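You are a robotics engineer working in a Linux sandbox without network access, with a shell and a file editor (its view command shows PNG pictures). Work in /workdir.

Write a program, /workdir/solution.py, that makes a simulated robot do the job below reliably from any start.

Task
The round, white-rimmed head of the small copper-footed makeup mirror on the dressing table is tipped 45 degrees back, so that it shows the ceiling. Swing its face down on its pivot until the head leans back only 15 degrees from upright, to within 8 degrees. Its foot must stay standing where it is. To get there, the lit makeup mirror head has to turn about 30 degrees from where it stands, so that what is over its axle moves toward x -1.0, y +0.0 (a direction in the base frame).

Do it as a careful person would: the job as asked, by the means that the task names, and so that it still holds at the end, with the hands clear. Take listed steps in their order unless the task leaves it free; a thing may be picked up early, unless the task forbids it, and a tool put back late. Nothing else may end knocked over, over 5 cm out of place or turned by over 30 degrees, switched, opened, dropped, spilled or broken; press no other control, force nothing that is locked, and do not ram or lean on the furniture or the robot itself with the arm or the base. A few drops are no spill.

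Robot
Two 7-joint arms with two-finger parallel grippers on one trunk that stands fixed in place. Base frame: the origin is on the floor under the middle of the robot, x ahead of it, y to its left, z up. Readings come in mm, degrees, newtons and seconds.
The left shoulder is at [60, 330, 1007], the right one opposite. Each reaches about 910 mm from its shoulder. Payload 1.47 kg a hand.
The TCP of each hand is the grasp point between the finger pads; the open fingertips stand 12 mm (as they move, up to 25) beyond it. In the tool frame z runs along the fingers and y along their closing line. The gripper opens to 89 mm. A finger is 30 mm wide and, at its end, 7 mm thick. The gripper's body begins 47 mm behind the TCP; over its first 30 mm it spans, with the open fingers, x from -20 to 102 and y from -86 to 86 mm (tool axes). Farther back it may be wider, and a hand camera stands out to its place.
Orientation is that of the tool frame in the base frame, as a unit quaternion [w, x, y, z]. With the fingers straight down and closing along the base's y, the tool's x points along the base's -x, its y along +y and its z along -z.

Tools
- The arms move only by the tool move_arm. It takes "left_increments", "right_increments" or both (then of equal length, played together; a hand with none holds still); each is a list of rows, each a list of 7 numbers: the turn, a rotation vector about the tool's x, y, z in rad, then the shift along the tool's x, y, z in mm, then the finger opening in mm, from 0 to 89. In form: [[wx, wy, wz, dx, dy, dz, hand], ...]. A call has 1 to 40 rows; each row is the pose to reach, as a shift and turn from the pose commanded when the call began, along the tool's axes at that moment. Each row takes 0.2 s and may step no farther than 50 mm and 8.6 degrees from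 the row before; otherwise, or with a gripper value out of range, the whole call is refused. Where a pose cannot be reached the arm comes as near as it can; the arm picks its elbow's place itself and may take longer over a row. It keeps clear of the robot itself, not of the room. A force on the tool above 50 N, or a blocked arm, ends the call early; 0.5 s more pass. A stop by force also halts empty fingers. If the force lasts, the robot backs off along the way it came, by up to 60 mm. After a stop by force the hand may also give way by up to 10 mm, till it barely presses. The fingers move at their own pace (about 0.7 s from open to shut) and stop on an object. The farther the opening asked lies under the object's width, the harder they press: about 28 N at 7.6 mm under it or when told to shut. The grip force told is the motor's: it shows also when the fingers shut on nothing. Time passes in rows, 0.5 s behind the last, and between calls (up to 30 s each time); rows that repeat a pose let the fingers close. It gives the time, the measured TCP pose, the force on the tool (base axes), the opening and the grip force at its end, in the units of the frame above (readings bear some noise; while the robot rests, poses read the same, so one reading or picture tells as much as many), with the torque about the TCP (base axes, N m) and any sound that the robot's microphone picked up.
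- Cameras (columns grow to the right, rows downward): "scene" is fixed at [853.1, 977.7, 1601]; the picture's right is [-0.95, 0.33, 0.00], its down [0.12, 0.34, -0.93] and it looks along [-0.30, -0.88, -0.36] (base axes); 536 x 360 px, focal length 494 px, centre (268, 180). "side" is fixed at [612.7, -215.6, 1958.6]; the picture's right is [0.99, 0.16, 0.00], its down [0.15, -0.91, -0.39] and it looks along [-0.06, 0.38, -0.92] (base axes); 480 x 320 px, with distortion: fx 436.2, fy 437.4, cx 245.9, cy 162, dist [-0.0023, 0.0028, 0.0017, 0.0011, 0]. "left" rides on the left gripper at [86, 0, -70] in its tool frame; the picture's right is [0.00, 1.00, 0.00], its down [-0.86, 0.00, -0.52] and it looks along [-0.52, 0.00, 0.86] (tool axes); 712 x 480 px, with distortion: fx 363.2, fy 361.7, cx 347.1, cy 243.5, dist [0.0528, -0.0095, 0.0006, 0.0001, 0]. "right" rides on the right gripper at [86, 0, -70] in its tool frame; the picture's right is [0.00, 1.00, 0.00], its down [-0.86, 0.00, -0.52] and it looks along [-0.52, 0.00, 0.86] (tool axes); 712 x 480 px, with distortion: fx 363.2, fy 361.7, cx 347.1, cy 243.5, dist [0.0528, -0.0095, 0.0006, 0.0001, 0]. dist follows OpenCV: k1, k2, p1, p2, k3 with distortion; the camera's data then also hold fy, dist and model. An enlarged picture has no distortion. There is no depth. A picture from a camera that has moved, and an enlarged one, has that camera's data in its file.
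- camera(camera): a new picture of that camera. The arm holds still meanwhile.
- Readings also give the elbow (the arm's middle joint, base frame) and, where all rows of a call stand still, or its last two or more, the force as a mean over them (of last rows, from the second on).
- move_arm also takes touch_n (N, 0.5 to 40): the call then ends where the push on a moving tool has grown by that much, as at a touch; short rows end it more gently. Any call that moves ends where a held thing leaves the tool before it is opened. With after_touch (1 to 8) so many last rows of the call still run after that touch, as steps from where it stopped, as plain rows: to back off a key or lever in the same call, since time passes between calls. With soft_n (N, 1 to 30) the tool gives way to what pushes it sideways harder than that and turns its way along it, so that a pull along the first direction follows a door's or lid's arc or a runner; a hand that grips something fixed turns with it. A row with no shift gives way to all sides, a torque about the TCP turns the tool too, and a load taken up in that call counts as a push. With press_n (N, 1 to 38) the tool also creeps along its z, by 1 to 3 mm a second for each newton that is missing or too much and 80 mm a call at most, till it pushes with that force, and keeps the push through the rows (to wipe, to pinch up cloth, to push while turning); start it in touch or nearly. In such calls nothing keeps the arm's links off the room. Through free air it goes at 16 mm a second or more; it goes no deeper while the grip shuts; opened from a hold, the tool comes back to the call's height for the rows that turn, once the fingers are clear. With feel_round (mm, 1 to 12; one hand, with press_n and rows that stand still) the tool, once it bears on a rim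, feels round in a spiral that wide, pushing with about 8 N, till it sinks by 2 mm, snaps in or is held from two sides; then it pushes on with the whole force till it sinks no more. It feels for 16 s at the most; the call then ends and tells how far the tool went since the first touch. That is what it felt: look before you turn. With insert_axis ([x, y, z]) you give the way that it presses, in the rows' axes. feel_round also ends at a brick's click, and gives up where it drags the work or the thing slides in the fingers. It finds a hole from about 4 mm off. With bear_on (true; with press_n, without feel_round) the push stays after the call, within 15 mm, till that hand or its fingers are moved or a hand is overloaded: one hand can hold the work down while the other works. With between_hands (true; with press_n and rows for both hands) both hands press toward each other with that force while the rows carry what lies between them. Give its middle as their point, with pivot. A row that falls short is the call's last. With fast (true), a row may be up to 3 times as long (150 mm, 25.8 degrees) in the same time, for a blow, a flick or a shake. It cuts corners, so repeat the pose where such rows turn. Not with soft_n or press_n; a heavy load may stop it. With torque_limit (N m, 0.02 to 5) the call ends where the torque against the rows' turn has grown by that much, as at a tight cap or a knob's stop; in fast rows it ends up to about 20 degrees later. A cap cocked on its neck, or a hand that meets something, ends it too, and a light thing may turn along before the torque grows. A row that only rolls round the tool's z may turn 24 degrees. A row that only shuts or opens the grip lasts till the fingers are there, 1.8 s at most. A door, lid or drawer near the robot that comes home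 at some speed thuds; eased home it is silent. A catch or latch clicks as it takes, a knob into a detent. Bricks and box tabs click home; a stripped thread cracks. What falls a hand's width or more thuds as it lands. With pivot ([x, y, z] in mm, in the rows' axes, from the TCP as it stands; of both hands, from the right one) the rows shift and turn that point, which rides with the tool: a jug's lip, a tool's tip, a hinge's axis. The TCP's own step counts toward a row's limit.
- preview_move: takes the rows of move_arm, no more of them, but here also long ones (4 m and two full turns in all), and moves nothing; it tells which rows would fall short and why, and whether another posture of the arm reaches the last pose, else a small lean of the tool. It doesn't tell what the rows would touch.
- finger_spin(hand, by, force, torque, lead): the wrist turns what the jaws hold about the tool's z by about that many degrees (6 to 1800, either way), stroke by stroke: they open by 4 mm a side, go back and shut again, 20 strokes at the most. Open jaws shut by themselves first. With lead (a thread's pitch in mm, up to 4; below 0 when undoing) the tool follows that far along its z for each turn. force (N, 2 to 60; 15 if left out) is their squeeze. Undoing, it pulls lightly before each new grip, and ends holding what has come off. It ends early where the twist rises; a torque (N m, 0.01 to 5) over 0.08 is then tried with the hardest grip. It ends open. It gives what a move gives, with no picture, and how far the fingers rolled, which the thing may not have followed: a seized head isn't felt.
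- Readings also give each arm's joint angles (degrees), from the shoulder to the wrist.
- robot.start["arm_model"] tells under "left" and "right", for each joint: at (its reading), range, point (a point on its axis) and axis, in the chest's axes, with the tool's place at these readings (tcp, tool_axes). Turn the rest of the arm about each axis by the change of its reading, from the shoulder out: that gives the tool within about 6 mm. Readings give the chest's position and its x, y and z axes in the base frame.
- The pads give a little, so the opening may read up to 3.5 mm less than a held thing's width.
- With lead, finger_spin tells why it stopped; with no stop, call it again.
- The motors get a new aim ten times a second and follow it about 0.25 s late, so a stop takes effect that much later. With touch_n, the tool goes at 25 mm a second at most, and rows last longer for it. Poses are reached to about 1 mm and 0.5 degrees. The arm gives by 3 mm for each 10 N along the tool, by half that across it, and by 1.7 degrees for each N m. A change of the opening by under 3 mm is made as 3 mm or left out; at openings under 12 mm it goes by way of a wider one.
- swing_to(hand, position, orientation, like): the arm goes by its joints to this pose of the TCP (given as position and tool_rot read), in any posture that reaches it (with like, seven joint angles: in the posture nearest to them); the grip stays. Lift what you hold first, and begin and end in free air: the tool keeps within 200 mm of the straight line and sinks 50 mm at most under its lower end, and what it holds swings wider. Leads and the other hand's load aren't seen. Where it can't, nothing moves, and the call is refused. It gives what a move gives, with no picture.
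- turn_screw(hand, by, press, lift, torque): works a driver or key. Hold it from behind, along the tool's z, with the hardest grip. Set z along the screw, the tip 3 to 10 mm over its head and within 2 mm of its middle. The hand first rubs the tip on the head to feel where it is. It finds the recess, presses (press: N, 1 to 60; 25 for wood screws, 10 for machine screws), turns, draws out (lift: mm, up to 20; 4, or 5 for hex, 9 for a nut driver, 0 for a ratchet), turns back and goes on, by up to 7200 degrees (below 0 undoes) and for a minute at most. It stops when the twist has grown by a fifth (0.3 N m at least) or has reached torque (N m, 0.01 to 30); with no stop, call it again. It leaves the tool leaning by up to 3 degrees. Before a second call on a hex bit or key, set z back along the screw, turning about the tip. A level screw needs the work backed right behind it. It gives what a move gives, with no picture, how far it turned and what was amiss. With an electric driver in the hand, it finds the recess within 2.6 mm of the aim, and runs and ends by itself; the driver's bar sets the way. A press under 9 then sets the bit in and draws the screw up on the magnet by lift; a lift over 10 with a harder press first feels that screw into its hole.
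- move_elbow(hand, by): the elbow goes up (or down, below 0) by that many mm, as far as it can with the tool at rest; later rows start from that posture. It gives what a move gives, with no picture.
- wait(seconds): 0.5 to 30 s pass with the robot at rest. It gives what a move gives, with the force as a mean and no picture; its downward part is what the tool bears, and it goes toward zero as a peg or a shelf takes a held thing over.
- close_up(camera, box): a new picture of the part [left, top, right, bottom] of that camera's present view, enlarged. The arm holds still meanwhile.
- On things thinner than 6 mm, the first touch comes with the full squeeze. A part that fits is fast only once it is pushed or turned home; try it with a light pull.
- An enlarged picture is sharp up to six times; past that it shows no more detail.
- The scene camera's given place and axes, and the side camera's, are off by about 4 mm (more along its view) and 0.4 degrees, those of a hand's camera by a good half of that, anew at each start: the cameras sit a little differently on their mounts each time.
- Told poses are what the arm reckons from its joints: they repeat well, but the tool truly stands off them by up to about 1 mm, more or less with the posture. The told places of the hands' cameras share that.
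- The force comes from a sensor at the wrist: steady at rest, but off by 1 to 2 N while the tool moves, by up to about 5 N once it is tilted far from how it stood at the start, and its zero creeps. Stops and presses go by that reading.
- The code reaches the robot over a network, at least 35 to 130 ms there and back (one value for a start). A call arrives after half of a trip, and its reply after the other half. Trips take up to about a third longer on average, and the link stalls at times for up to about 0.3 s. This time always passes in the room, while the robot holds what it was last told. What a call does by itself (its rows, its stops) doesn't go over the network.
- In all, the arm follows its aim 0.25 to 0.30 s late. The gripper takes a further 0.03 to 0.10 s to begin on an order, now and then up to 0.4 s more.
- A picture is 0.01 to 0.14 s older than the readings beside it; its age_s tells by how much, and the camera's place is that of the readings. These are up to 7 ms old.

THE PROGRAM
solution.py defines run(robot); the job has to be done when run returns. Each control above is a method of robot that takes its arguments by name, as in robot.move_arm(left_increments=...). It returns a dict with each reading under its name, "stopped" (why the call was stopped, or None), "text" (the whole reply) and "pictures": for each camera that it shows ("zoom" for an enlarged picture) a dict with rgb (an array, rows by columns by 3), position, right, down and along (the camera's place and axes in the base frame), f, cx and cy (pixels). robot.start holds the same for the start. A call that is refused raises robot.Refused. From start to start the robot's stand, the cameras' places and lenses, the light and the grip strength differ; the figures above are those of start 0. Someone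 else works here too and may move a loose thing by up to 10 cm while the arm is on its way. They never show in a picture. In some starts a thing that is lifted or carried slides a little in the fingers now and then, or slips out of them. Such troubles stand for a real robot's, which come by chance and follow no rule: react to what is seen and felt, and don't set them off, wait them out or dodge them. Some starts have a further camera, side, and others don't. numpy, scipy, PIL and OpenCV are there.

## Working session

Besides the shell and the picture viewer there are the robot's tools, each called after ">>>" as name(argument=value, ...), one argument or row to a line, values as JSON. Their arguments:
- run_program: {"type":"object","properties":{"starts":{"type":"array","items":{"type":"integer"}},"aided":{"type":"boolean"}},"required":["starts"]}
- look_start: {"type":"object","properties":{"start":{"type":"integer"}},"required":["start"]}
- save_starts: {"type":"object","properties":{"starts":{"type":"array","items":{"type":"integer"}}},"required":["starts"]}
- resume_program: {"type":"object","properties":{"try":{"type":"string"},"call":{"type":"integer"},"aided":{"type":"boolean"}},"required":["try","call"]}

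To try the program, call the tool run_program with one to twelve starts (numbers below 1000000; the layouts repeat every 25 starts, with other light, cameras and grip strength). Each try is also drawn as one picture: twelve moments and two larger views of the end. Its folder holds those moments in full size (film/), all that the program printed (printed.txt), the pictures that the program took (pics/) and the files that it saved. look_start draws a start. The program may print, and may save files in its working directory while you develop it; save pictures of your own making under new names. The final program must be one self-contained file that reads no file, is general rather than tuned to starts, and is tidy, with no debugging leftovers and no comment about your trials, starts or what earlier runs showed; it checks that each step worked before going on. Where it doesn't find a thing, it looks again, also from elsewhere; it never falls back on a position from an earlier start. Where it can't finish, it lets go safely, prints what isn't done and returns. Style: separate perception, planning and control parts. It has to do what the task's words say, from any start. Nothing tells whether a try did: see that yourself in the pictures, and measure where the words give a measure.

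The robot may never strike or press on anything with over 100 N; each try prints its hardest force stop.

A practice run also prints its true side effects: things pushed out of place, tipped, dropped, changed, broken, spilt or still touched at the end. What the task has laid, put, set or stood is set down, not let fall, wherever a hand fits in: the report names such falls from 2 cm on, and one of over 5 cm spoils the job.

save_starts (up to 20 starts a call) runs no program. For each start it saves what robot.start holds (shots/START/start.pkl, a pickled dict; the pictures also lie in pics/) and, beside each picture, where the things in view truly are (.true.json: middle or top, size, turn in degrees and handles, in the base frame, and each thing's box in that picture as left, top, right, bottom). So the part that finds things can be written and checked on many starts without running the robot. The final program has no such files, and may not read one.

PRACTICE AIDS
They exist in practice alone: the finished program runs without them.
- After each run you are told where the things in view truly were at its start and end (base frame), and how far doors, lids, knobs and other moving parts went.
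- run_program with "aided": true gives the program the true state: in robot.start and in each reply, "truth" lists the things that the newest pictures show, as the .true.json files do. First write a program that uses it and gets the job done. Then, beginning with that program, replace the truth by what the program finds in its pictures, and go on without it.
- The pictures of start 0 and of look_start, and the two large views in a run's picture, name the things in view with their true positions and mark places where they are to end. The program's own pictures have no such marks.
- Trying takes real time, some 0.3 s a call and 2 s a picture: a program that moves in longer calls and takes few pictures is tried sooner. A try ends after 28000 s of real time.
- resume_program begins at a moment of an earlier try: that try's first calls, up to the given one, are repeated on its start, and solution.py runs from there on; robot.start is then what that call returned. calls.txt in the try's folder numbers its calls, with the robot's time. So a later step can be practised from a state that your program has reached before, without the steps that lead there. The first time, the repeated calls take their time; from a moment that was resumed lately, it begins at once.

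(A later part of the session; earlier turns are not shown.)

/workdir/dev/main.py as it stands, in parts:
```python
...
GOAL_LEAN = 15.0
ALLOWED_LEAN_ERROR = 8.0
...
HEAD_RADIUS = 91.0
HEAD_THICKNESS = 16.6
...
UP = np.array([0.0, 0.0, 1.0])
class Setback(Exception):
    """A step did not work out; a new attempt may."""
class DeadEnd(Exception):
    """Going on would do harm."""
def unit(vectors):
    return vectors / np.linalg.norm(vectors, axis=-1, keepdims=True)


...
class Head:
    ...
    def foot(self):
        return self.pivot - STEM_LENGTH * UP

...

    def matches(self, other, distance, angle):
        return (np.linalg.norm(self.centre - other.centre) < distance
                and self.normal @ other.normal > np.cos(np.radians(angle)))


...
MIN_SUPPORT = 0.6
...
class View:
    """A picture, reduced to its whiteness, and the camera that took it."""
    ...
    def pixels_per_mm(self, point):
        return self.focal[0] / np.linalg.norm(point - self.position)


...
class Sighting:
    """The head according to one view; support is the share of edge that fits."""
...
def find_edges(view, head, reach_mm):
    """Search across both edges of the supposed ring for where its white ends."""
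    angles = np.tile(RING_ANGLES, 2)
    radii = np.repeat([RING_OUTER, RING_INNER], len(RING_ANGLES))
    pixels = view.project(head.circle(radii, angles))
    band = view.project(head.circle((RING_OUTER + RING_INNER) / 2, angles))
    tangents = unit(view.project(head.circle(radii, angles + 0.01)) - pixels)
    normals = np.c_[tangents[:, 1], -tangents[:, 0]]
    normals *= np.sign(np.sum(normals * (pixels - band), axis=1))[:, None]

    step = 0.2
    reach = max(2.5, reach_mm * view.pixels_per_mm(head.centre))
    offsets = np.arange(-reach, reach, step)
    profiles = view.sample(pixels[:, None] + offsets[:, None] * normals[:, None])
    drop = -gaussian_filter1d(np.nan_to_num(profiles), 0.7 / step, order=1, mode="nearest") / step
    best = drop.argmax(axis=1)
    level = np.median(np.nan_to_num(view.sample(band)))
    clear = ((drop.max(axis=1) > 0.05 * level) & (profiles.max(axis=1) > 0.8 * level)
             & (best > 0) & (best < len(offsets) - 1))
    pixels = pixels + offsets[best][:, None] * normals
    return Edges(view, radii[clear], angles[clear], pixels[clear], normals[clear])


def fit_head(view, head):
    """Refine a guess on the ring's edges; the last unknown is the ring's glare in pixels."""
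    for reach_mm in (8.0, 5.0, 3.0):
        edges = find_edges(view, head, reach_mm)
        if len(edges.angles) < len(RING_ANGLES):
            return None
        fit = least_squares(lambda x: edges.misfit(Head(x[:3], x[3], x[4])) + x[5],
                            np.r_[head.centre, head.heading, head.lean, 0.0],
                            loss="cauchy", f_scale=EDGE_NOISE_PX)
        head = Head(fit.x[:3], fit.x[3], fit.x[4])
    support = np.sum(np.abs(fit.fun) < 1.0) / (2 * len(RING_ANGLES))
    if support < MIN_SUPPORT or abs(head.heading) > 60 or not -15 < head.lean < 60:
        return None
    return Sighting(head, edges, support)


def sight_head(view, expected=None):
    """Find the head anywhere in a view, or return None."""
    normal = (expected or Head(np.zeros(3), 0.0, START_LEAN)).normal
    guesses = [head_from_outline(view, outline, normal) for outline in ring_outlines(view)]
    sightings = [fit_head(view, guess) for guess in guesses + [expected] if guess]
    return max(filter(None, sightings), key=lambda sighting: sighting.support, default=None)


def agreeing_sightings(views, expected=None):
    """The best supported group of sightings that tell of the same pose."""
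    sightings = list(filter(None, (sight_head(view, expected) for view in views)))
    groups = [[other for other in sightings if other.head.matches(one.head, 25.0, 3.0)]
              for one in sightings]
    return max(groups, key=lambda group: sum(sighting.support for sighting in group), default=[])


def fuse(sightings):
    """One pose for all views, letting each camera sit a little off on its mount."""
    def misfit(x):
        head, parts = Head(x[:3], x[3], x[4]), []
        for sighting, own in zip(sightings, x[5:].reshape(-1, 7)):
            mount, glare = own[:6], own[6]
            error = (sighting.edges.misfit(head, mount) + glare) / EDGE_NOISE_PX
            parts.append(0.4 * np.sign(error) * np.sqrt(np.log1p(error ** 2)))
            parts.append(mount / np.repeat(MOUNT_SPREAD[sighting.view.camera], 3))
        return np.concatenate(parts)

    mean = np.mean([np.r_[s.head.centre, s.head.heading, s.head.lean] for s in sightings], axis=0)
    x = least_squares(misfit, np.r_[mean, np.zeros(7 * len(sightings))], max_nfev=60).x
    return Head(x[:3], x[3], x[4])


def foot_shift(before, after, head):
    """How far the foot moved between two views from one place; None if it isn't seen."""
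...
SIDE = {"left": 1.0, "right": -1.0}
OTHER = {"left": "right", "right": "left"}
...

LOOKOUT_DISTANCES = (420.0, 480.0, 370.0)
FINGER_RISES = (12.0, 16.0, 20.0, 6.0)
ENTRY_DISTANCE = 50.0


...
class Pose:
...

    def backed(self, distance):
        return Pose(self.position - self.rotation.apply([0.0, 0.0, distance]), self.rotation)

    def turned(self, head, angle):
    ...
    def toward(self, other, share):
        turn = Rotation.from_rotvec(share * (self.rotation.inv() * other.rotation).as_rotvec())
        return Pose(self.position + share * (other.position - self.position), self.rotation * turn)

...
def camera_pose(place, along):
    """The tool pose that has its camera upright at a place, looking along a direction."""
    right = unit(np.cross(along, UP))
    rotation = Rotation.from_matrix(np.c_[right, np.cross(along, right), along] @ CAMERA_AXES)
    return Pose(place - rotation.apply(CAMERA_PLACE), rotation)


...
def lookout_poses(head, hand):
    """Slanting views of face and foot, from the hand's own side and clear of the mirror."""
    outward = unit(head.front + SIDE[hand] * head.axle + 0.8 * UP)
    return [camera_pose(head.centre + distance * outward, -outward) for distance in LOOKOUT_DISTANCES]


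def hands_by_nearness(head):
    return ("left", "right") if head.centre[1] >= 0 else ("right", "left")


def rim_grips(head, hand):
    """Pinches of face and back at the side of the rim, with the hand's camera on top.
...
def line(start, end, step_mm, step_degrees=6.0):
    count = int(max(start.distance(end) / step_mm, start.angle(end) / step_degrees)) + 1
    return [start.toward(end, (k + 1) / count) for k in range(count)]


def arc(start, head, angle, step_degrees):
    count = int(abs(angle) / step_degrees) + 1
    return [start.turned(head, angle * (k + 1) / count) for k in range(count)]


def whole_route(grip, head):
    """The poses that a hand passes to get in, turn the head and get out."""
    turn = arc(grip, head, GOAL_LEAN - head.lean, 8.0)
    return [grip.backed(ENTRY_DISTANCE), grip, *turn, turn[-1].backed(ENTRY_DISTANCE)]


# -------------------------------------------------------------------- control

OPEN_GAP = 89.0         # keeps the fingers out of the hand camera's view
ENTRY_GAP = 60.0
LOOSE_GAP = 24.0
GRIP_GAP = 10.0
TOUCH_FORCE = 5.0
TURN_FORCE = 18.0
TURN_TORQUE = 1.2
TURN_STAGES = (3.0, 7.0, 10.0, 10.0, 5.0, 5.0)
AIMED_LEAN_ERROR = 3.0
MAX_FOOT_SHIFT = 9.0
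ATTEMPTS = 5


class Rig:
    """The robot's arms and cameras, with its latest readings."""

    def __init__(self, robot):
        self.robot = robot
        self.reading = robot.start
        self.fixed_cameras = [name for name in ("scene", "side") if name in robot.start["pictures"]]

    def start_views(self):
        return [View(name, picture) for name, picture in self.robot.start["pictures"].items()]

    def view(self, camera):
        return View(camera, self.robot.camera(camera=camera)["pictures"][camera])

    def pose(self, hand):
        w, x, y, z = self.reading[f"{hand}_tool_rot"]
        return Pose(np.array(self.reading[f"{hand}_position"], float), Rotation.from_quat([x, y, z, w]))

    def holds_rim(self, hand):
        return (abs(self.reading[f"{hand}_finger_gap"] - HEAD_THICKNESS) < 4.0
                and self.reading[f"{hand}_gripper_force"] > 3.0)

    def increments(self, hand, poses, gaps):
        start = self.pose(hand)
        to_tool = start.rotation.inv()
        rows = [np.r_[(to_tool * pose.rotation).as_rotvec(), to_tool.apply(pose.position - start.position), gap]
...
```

```bash
cd /workdir/dev; python3 - <<'EOF'
s=open('main.py').read()
def rep(a,b):
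    global s
    assert s.count(a)==1,(s.count(a),a)
    s=s.replace(a,b)

rep('''    def matches(self, other, distance, angle):''','''    def advanced(self, distance):
        return replace(self, centre=self.centre + distance * self.normal)

    def matches(self, other, distance, angle):''')
rep('''    reach = max(2.5, reach_mm * view.pixels_per_mm(head.centre))''','''    reach = np.clip(reach_mm * view.pixels_per_mm(head.centre), 2.5, 20.0)''')
rep('''    if support < MIN_SUPPORT or abs(head.heading) > 60 or not -15 < head.lean < 60:
        return None
    return Sighting(head, edges, support)
''','''    return Sighting(head, edges, support) if support > MIN_SUPPORT and plausible(head) else None
''')
rep('''def fit_head(view, head):''','''def plausible(head):
    """The mirror stands on a table near the robot and faces it."""
    x, y, z = head.centre
    return x > 0 and np.hypot(x, y) < 1200 and z > 600 and abs(head.heading) < 60 and -15 < head.lean < 60


def fit_head(view, head):''')
rep('''    """One pose for all views, letting each camera sit a little off on its mount."""
''','''    """One pose for all views, letting each camera sit a little off on its mount."""
    if not sightings:
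        return None

''')
rep('''LOOKOUT_DISTANCES = (420.0, 480.0, 370.0)
FINGER_RISES = (12.0, 16.0, 20.0, 6.0)
ENTRY_DISTANCE = 50.0
''','''LOOKOUTS = ((420.0, 45.0), (470.0, 36.0), (400.0, 54.0))    # distance, angle from the front
FINGER_RISES = (12.0, 16.0, 20.0, 6.0)                      # against the axle
ENTRY_DISTANCE = 50.0                                       # the last, straight part of the way
''')
rep('''    outward = unit(head.front + SIDE[hand] * head.axle + 0.8 * UP)
    return [camera_pose(head.centre + distance * outward, -outward) for distance in LOOKOUT_DISTANCES]
''','''    poses = []
    for distance, angle in LOOKOUTS:
        aside = SIDE[hand] * np.radians(angle)
        outward = unit(np.cos(aside) * head.front + np.sin(aside) * head.axle + 0.57 * UP)
        poses.append(camera_pose(head.centre + distance * outward, -outward))
    return poses
''')
s=s[:s.index('# -------------------------------------------------------------------- control')]
s+='''# -------------------------------------------------------------------- control

OPEN_GAP = 89.0         # keeps the fingers out of the hand camera's view
ENTRY_GAP = 60.0
FEELING_GAPS = (32.0, 29.0, 26.0, 23.0, 20.0, 17.0)
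GRIP_GAP = 10.0
FELT_FORCE = 0.6        # a finger touches the head
YIELD_PER_NEWTON = 1.0
MAX_YIELD = 1.5
SEATING = 1.0           # turning about a point behind the axle keeps weight on the foot
TOUCH_FORCE = 5.0
TURN_FORCE = 18.0
TURN_TORQUE = 1.2
TURN_STAGES = (3.0, 7.0, 10.0, 10.0, 5.0, 5.0)
AIMED_LEAN_ERROR = 3.0
MAX_FOOT_SHIFT = 9.0
ATTEMPTS = 5


class Rig:
    """The robot's arms and cameras, with its latest readings."""

    def __init__(self, robot):
        self.robot = robot
        self.reading = robot.start
        self.fixed_cameras = [name for name in ("scene", "side") if name in robot.start["pictures"]]

    def view(self, camera):
        return View(camera, self.robot.camera(camera=camera)["pictures"][camera])

    def pose(self, hand):
        w, x, y, z = self.reading[f"{hand}_tool_rot"]
        return Pose(np.array(self.reading[f"{hand}_position"], float), Rotation.from_quat([x, y, z, w]))

    def force(self, hand):
        return np.array(self.reading[f"{hand}_force"], float)

    def holds_rim(self, hand):
        return (abs(self.reading[f"{hand}_finger_gap"] - HEAD_THICKNESS) < 4.0
                and self.reading[f"{hand}_gripper_force"] > 3.0)

    def increments(self, hand, poses, gap):
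        start = self.pose(hand)
        to_tool = start.rotation.inv()
        rows = [np.r_[(to_tool * pose.rotation).as_rotvec(), to_tool.apply(pose.position - start.position), gap]
                for pose in poses]
        return {f"{hand}_increments": [row.tolist() for row in rows]}

    def can_reach(self, hand, poses):
        reply = self.robot.preview_move(**self.increments(hand, poses, ENTRY_GAP))
        return "fall short" not in reply["text"]

    def follow(self, hand, poses, gap, **guards):
        """Move through the poses and tell whether the hand got to the last one."""
        self.reading = self.robot.move_arm(**self.increments(hand, poses, gap), **guards)
        reached, goal = self.pose(hand), poses[-1]
        return not self.reading["stopped"] and reached.distance(goal) < 6.0 and reached.angle(goal) < 3.0

    def travel(self, hand, pose, gap):
        return self.follow(hand, line(self.pose(hand), pose, 25.0), gap)

    def creep(self, hand, pose, gap):
        return self.follow(hand, line(self.pose(hand), pose, 10.0), gap, touch_n=TOUCH_FORCE)

    def settle(self, hand, gap, sideways=0.0):
        """Set the opening, shift along the closing line and rest for a steady force reading."""
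        pose = self.pose(hand).shifted([0.0, sideways, 0.0])
        self.follow(hand, [pose] * 5, gap)

    def swing(self, hand, pose):
        """Go through free air to a pose and tell whether the hand got there."""
        x, y, z, w = pose.rotation.as_quat().tolist()
        try:
            self.reading = self.robot.swing_to(hand=hand, position=pose.position.tolist(),
                                               orientation=[w, x, y, z],
                                               like=self.reading[f"{hand}_joint angles"])
        except self.robot.Refused:
            return False
        if self.reading["stopped"]:
            raise DeadEnd(f"the {hand} arm met something ({self.reading['stopped']})")
        return self.pose(hand).distance(pose) < 10.0


class Watch:
    """Follows head and foot through a hand camera that stays where it is."""

    def __init__(self, rig, sighting, lean):
        self.rig = rig
        self.first = self.latest = sighting
        self.lean_offset = lean - sighting.head.lean

    def look(self):
        for _ in range(2):
            sighting = sight_head(self.rig.view(self.first.view.camera), self.latest.head)
            if sighting:
                self.latest = sighting
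                return
        raise Setback("the mirror is out of sight")

    def confirm_unmoved(self):
        self.look()
        if not self.latest.head.matches(self.first.head, 3.0, 1.5):
            raise Setback("the mirror has moved since it was measured")

    def lean(self):
        return self.latest.head.lean + self.lean_offset

    def foot_stays(self):
        shift = foot_shift(self.first.view, self.latest.view, self.first.head)
        return shift is not None and shift < MAX_FOOT_SHIFT


class Job:
    """The steps of the task."""

    def __init__(self, robot):
        self.rig = Rig(robot)
        views = [View(camera, picture) for camera, picture in robot.start["pictures"].items()]
        self.head = fuse(agreeing_sightings(views))
        self.sightings = {}         # of the last measurement, by camera
        self.first_gripped = None   # the head as it stood before it was touched
        self.setbacks = 0

    def search_views(self):
        yield [self.rig.view(camera) for camera in self.rig.fixed_cameras + list(SIDE)]
        for poses in zip(*map(search_poses, SIDE)):
            for hand, pose in zip(SIDE, poses):
                if self.rig.swing(hand, pose):
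                    yield [self.rig.view(hand)]

    def search(self):
        """Find the mirror without knowing where it is."""
        for views in self.search_views():
            head = fuse(agreeing_sightings(views))
            if head:
                return head
        raise Setback("no camera shows the mirror")

    def go_to_lookouts(self):
        """Place both hands' cameras before the mirror; after a setback, in other places."""
        for hand in hands_by_nearness(self.head):
            poses = lookout_poses(self.head, hand)
            first = self.setbacks % len(poses)
            for pose in poses[first:] + poses[:first]:
                if self.rig.pose(hand).distance(pose) < 30.0 or self.rig.swing(hand, pose):
                    break

    def measure(self):
        """Measure the head with all cameras, both hands standing clear of it."""
        self.head = self.head or self.search()
        self.go_to_lookouts()
        cameras = list(reversed(hands_by_nearness(self.head))) + self.rig.fixed_cameras
        sightings = agreeing_sightings([self.rig.view(camera) for camera in cameras], self.head)
        self.sightings = {sighting.view.camera: sighting for sighting in sightings}
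        self.head = fuse(sightings)
        if len(sightings) < 2:
            raise Setback("too few cameras agree on the mirror's pose")

    def lean_error(self):
        return abs(self.head.lean - GOAL_LEAN)

    def choose_grip(self):
        for hand in hands_by_nearness(self.head):
            if hand in self.sightings and OTHER[hand] in self.sightings:
                for grip in rim_grips(self.head, hand):
                    if self.rig.can_reach(hand, whole_route(grip, self.head)):
                        return hand, grip
        raise Setback("no hand reaches the rim while the other sees it")

    def tilt(self):
        """Take the rim and turn it; whatever happens, let go and stand clear again."""
        hand, grip = self.choose_grip()
        watch = Watch(self.rig, self.sightings[OTHER[hand]], self.head.lean)
        lookout = self.rig.pose(hand)
        try:
            self.approach(hand, grip, watch)
            self.take_rim(hand, grip)
            self.turn_head(hand, watch)
        finally:
            self.withdraw(hand, lookout)

    def approach(self, hand, grip, watch):
        """Bring the open fingers round the rim, seeing on the way that the mirror stays."""
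        entry = grip.backed(ENTRY_DISTANCE)
        halfway = self.rig.pose(hand).toward(entry, 0.5)
        for move, pose in ((self.rig.travel, halfway), (self.rig.travel, entry), (self.rig.creep, grip)):
            if not move(hand, pose, ENTRY_GAP):
                raise Setback("the fingers did not get round the rim")
            watch.confirm_unmoved()

    def take_rim(self, hand, grip):
        """Close by small steps, yielding to the finger that touches first.

        The mirror is light: a grip that is off centre would lift or shove its foot.
        """
        self.first_gripped = self.first_gripped or self.head
        closing = grip.rotation.apply([0.0, 1.0, 0.0])
        self.rig.settle(hand, FEELING_GAPS[0])
        self.rig.settle(hand, FEELING_GAPS[0])
        unloaded = self.rig.force(hand)
        for gap in FEELING_GAPS[1:]:
            self.rig.settle(hand, gap)
            push = (self.rig.force(hand) - unloaded) @ closing
            if abs(push) > FELT_FORCE:
                self.rig.settle(hand, gap, np.clip(YIELD_PER_NEWTON * push, -MAX_YIELD, MAX_YIELD))
        self.rig.settle(hand, GRIP_GAP)
        if not self.rig.holds_rim(hand):
            raise Setback("the fingers did not close on the rim")
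        self.head = self.head.advanced((self.rig.pose(hand).position - grip.position) @ self.head.normal)

    def turn_head(self, hand, watch):
        """Turn in stages, seeing after each that the head follows and the foot stays."""
        seated = self.head.advanced(-SEATING)
        for stage in TURN_STAGES:
            lean, start = watch.lean(), self.rig.pose(hand)
            angle = float(np.clip(GOAL_LEAN - lean, -stage, stage))
            if abs(angle) < 1.0:
                return
            turned = self.rig.follow(hand, arc(start, seated, angle, 2.0), GRIP_GAP,
                                     touch_n=TURN_FORCE, torque_limit=TURN_TORQUE)
            if not self.rig.holds_rim(hand):
                raise Setback("the rim slipped out of the fingers")
            watch.look()
            if not (turned and watch.foot_stays()):
                self.rig.follow(hand, line(self.rig.pose(hand), start, 2.0, 2.0), GRIP_GAP)
                raise Setback("the foot was not seen to stay put" if turned else "the head resists the turn")
            if abs(watch.lean() - lean - angle) > 4.0:
                raise Setback("the head does not follow the fingers")

    def withdraw(self, hand, lookout):
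        """Open, draw straight back off the rim, and return to the lookout."""
        self.rig.settle(hand, ENTRY_GAP)
        pose = self.rig.pose(hand)
        too_near = HEAD_RADIUS + ENTRY_DISTANCE - np.linalg.norm(pose.position - self.head.centre)
        if too_near > 5.0 and not any(self.rig.creep(hand, pose.backed(too_near), gap)
                                      for gap in (ENTRY_GAP, OPEN_GAP)):
            raise DeadEnd("the open hand did not come clear of the rim")
        if not self.rig.travel(hand, lookout, OPEN_GAP):
            raise DeadEnd("the hand did not get back to its lookout")

    def report(self):
        if self.head is None:
            print("Not done: the mirror was not found.")
            return
        shift = np.linalg.norm(self.head.pivot - (self.first_gripped or self.head).pivot)
        done = self.lean_error() < ALLOWED_LEAN_ERROR and shift < 2 * MAX_FOOT_SHIFT
        print(f"{'Done' if done else 'Not done'}: the head was last measured leaning back "
              f"{self.head.lean:.1f} degrees (asked: {GOAL_LEAN:.0f}), "
              f"its stand {shift:.0f} mm from where it stood.")


def run(robot):
    job = Job(robot)
    for attempts_left in range(ATTEMPTS, -1, -1):
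        try:
            job.measure()
            if job.lean_error() < AIMED_LEAN_ERROR or not attempts_left:
                break
            job.tilt()
        except (Setback, robot.Refused) as trouble:
            print(f"Setback: {trouble}.")
            job.setbacks += 1
        except DeadEnd as trouble:
            print(f"Stopped: {trouble}.")
            break
    job.report()
'''
rep('''    def backed(self, distance):
        return Pose(self.position - self.rotation.apply([0.0, 0.0, distance]), self.rotation)
''','''    def shifted(self, along_tool_axes):
        return Pose(self.position + self.rotation.apply(along_tool_axes), self.rotation)

    def backed(self, distance):
        return self.shifted([0.0, 0.0, -distance])
''')
open('main.py','w').write(s)
EOF
cat main.py log_tail.py > ../solution.py; python3 -c "import main"
```

```text
(no output)
```

>>> run_program(
  starts=[15,21,19,20,23,6],
)

```text
start 15: the program ran to its end; ended at 54 s after 38 calls; force stops 0; side effects: none; picture: runs/011_start15/film.png
truly, at the start (base frame, mm): lit makeup mirror head middle [760.0, 10.0, 1114.0], turned to 45.0 degrees (shut -5.0, open 45.0)
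truly, at the end (base frame, mm): lit makeup mirror head middle [756.0, 11.0, 1112.0], turned to 14.9 degrees (shut -5.0, open 45.0); ring dish middle [720.0, 190.0, 869.0], turned -90.0 degrees; hot roller middle [770.0, -250.0, 893.0], turned -90.0 degrees; gold ring middle [740.0, 270.0, 863.0], turned -90.0 degrees; white swatch tile middle [760.0, -180.0, 864.0], turned -94.0 degrees; hot roller middle [790.0, -310.0, 893.0], turned -90.0 degrees; lit makeup mirror dimmer middle [730.0, 11.0, 896.0], turned to 0.0 degrees (shut 0.0, open 180.0)
truly, parts that move: lit makeup mirror head turns from -5 (shut) to 45 (open) degrees: 45 at the start, 14.9 to 45 on the way, 14.9 at the end; lit makeup mirror dimmer turns from 0 (shut) to 180 (open) degrees: 0 at the start, 0 to 0 on the way, 0 at the end; ultrasonic bath lid turns from 0 (shut) to 105 (open) degrees: -0 at the start, -0 to -0 on the way, -0 at the end; blusher compact lid turns from 0 (shut) to 125 (open) degrees: -0 at the start, -0 to -0 on the way, -0 at the end
measured [ 758.    11.9 1107.1] 0.1 44.8 {'right': 1.0, 'left': 0.99, 'scene': 1.0, 'side': 0.95}
measured [ 759.6   13.7 1105.1] 1.3 14.8 {'right': 0.99, 'left': 0.96, 'scene': 0.94, 'side': 0.97}
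Done: the head was last measured leaning back 14.8 degrees (asked: 15), its stand 3 mm from where it stood.
maxF 2.8 Mz [-0.09, -0.12, -0.07, -0.04] foot [0.0, 0.0, 0.0, 0.0] gap (16.1, 21.9) cpu 14.3

start 21: the program ran to its end; ended at 56 s after 38 calls; force stops 0; side effects: none; picture: runs/011_start21/film.png
truly, at the start (base frame, mm): lit makeup mirror head middle [760.0, 60.0, 1114.0], turned to 45.0 degrees (shut -5.0, open 45.0)
truly, at the end (base frame, mm): lit makeup mirror head middle [755.0, 61.0, 1112.0], turned to 15.1 degrees (shut -5.0, open 45.0); ring dish middle [720.0, 240.0, 869.0], turned -90.0 degrees; hot roller middle [770.0, -200.0, 893.0], turned -90.0 degrees; gold ring middle [740.0, 320.0, 863.0], turned -90.0 degrees; white swatch tile middle [760.0, -130.0, 864.0], turned -94.0 degrees; hot roller middle [790.0, -260.0, 893.0], turned -90.0 degrees; lit makeup mirror dimmer middle [730.0, 61.0, 896.0], turned to 0.0 degrees (shut 0.0, open 180.0)
truly, parts that move: lit makeup mirror head turns from -5 (shut) to 45 (open) degrees: 45 at the start, 15.1 to 45 on the way, 15.1 at the end; lit makeup mirror dimmer turns from 0 (shut) to 180 (open) degrees: 0 at the start, 0 to 0 on the way, 0 at the end; ultrasonic bath start key slides from 0 (shut) to 3 (open) mm: -0 at the start, -0 to -0 on the way, -0 at the end; ultrasonic bath lid turns from 0 (shut) to 105 (open) degrees: -0 at the start, -0 to -0 on the way, -0 at the end; blusher compact lid turns from 0 (shut) to 125 (open) degrees: -0 at the start, -0 to -0 on the way, -0 at the end
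measured [ 759.    59.8 1106.7] 0.3 44.9 {'right': 1.0, 'left': 0.98, 'scene': 0.99, 'side': 0.92}
measured [ 759.9   60.9 1105.7] 0.8 15.2 {'right': 0.99, 'left': 0.97, 'scene': 0.93, 'side': 0.98}
Done: the head was last measured leaning back 15.2 degrees (asked: 15), its stand 2 mm from where it stood.
maxF 3.9 Mz [-0.06, -0.06, -0.06, -0.05] foot [0.0, 0.0, 0.0, 0.0] gap (15.9, 15.3) cpu 14.5

start 19: the program ran to its end; ended at 51 s after 36 calls; force stops 0; side effects: none; picture: runs/011_start19/film.png
truly, at the start (base frame, mm): lit makeup mirror head middle [760.0, 10.0, 1114.0], turned to 45.0 degrees (shut -5.0, open 45.0)
truly, at the end (base frame, mm): lit makeup mirror head middle [756.0, 11.0, 1112.0], turned to 15.0 degrees (shut -5.0, open 45.0); ring dish middle [720.0, 190.0, 869.0], turned -90.0 degrees; hot roller middle [770.0, -250.0, 893.0], turned -90.0 degrees; gold ring middle [740.0, 270.0, 863.0], turned -90.0 degrees; white swatch tile middle [760.0, -180.0, 864.0], turned -94.0 degrees; hot roller middle [790.0, -310.0, 893.0], turned -90.0 degrees; lit makeup mirror dimmer middle [730.0, 11.0, 896.0], turned to 0.0 degrees (shut 0.0, open 180.0)
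truly, parts that move: lit makeup mirror head turns from -5 (shut) to 45 (open) degrees: 45 at the start, 15 to 45 on the way, 15 at the end; lit makeup mirror dimmer turns from 0 (shut) to 180 (open) degrees: 0 at the start, 0 to 0 on the way, 0 at the end; ultrasonic bath start key slides from 0 (shut) to 3 (open) mm: -0 at the start, -0 to -0 on the way, -0 at the end; ultrasonic bath lid turns from 0 (shut) to 105 (open) degrees: -0 at the start, -0 to -0 on the way, -0 at the end; blusher compact lid turns from 0 (shut) to 125 (open) degrees: -0 at the start, -0 to -0 on the way, -0 at the end
measured [ 760.7    7.4 1102.7] -0.0 44.9 {'right': 1.0, 'left': 0.99, 'scene': 0.98, 'side': 0.92}
measured [ 762.6    7.8 1101.4] 0.4 15.1 {'right': 0.99, 'left': 0.99, 'side': 0.97}
Done: the head was last measured leaning back 15.1 degrees (asked: 15), its stand 2 mm from where it stood.
maxF 3.2 Mz [-0.07, -0.06, -0.12, -0.04] foot [0.0, 1.6, 0.0, 0.0] gap (16.0, 22.2) cpu 12.4

start 20: the program ran to its end; ended at 55 s after 38 calls; force stops 0; side effects: none; picture: runs/011_start20/film.png
truly, at the start (base frame, mm): lit makeup mirror head middle [760.0, 60.0, 1114.0], turned to 45.0 degrees (shut -5.0, open 45.0)
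truly, at the end (base frame, mm): lit makeup mirror head middle [756.0, 60.0, 1112.0], turned to 14.9 degrees (shut -5.0, open 45.0); ring dish middle [720.0, 240.0, 869.0], turned -90.0 degrees; hot roller middle [770.0, -200.0, 893.0], turned -90.0 degrees; gold ring middle [740.0, 320.0, 863.0], turned -90.0 degrees; white swatch tile middle [760.0, -130.0, 864.0], turned -94.0 degrees; hot roller middle [790.0, -260.0, 893.0], turned -90.0 degrees; lit makeup mirror dimmer middle [730.0, 60.0, 896.0], turned to 0.0 degrees (shut 0.0, open 180.0)
truly, parts that move: lit makeup mirror head turns from -5 (shut) to 45 (open) degrees: 45 at the start, 14.9 to 45 on the way, 14.9 at the end; lit makeup mirror dimmer turns from 0 (shut) to 180 (open) degrees: 0 at the start, 0 to 0 on the way, 0 at the end; ultrasonic bath lid turns from 0 (shut) to 105 (open) degrees: -0 at the start, -0 to -0 on the way, -0 at the end; blusher compact lid turns from 0 (shut) to 125 (open) degrees: -0 at the start, -0 to -0 on the way, -0 at the end
measured [ 764.2   61.4 1103.6] -0.0 44.9 {'right': 0.99, 'left': 0.98, 'scene': 0.99, 'side': 0.83}
measured [ 766.    62.1 1103.2] -0.1 14.7 {'right': 1.0, 'left': 0.97, 'side': 0.89}
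Done: the head was last measured leaning back 14.7 degrees (asked: 15), its stand 2 mm from where it stood.
maxF 3.1 Mz [-0.07, -0.08, -0.03, -0.08] foot [0.0, 0.0, 0.0, 0.0] gap (16.0, 27.8) cpu 12.5

start 23: the program ran to its end; ended at 56 s after 36 calls; force stops 0; side effects: none; picture: runs/011_start23/film.png
truly, at the start (base frame, mm): lit makeup mirror head middle [760.0, 60.0, 1114.0], turned to 45.0 degrees (shut -5.0, open 45.0)
truly, at the end (base frame, mm): lit makeup mirror head middle [755.0, 61.0, 1112.0], turned to 15.3 degrees (shut -5.0, open 45.0); ring dish middle [720.0, 240.0, 869.0], turned -90.0 degrees; hot roller middle [770.0, -200.0, 893.0], turned -90.0 degrees; gold ring middle [740.0, 320.0, 863.0], turned -90.0 degrees; white swatch tile middle [760.0, -130.0, 864.0], turned -94.0 degrees; lit makeup mirror dimmer middle [730.0, 61.0, 896.0], turned to 0.0 degrees (shut 0.0, open 180.0); hot roller middle [790.0, -260.0, 893.0], turned -90.0 degrees
truly, parts that move: lit makeup mirror head turns from -5 (shut) to 45 (open) degrees: 45 at the start, 15.3 to 45 on the way, 15.3 at the end; lit makeup mirror dimmer turns from 0 (shut) to 180 (open) degrees: 0 at the start, 0 to 0 on the way, 0 at the end; ultrasonic bath start key slides from 0 (shut) to 3 (open) mm: -0 at the start, -0 to -0 on the way, -0 at the end; ultrasonic bath lid turns from 0 (shut) to 105 (open) degrees: -0 at the start, -0 to -0 on the way, -0 at the end; blusher compact lid turns from 0 (shut) to 125 (open) degrees: -0 at the start, -0 to -0 on the way, -0 at the end
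measured [ 761.1   60.7 1104.9] -0.1 44.8 {'right': 1.0, 'left': 0.97, 'scene': 1.0, 'side': 0.82}
measured [ 761.3   62.3 1103.9] 0.8 15.4 {'right': 1.0, 'left': 0.98, 'side': 0.95}
Done: the head was last measured leaning back 15.4 degrees (asked: 15), its stand 2 mm from where it stood.
maxF 2.1 Mz [-0.09, -0.14, -0.11, -0.07] foot [0.0, 0.0, 0.0, 0.0] gap (15.9, 16.1) cpu 14.1

start 6: the program ran to its end; ended at 51 s after 36 calls; force stops 0; side effects: none; picture: runs/011_start6/film.png
truly, at the start (base frame, mm): lit makeup mirror head middle [760.0, 110.0, 1114.0], turned to 45.0 degrees (shut -5.0, open 45.0)
truly, at the end (base frame, mm): lit makeup mirror head middle [756.0, 110.0, 1112.0], turned to 14.8 degrees (shut -5.0, open 45.0); ring dish middle [720.0, 290.0, 869.0], turned -90.0 degrees; hot roller middle [770.0, -150.0, 893.0], turned -90.0 degrees; gold ring middle [740.0, 370.0, 863.0], turned -90.0 degrees; white swatch tile middle [760.0, -80.0, 864.0], turned -94.0 degrees; hot roller middle [790.0, -210.0, 893.0], turned -90.0 degrees; lit makeup mirror dimmer middle [730.0, 110.0, 896.0], turned to 0.0 degrees (shut 0.0, open 180.0)
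truly, parts that move: lit makeup mirror head turns from -5 (shut) to 45 (open) degrees: 45 at the start, 14.8 to 45 on the way, 14.8 at the end; lit makeup mirror dimmer turns from 0 (shut) to 180 (open) degrees: 0 at the start, 0 to 0 on the way, 0 at the end; ultrasonic bath lid turns from 0 (shut) to 105 (open) degrees: -0 at the start, -0 to -0 on the way, -0 at the end; blusher compact lid turns from 0 (shut) to 125 (open) degrees: -0 at the start, -0 to -0 on the way, -0 at the end
measured [ 762.5  107.7 1105.6] -0.1 44.6 {'right': 0.99, 'left': 0.97, 'scene': 0.99, 'side': 0.94}
measured [ 763.6  108.  1104.7] 0.1 14.7 {'right': 1.0, 'left': 0.97, 'scene': 0.91, 'side': 0.91}
Done: the head was last measured leaning back 14.7 degrees (asked: 15), its stand 2 mm from where it stood.
maxF 3.1 Mz [-0.09, -0.07, -0.08, -0.08] foot [1.6, 1.6, 0.0, 0.0] gap (16.0, 16.9) cpu 15.5
```

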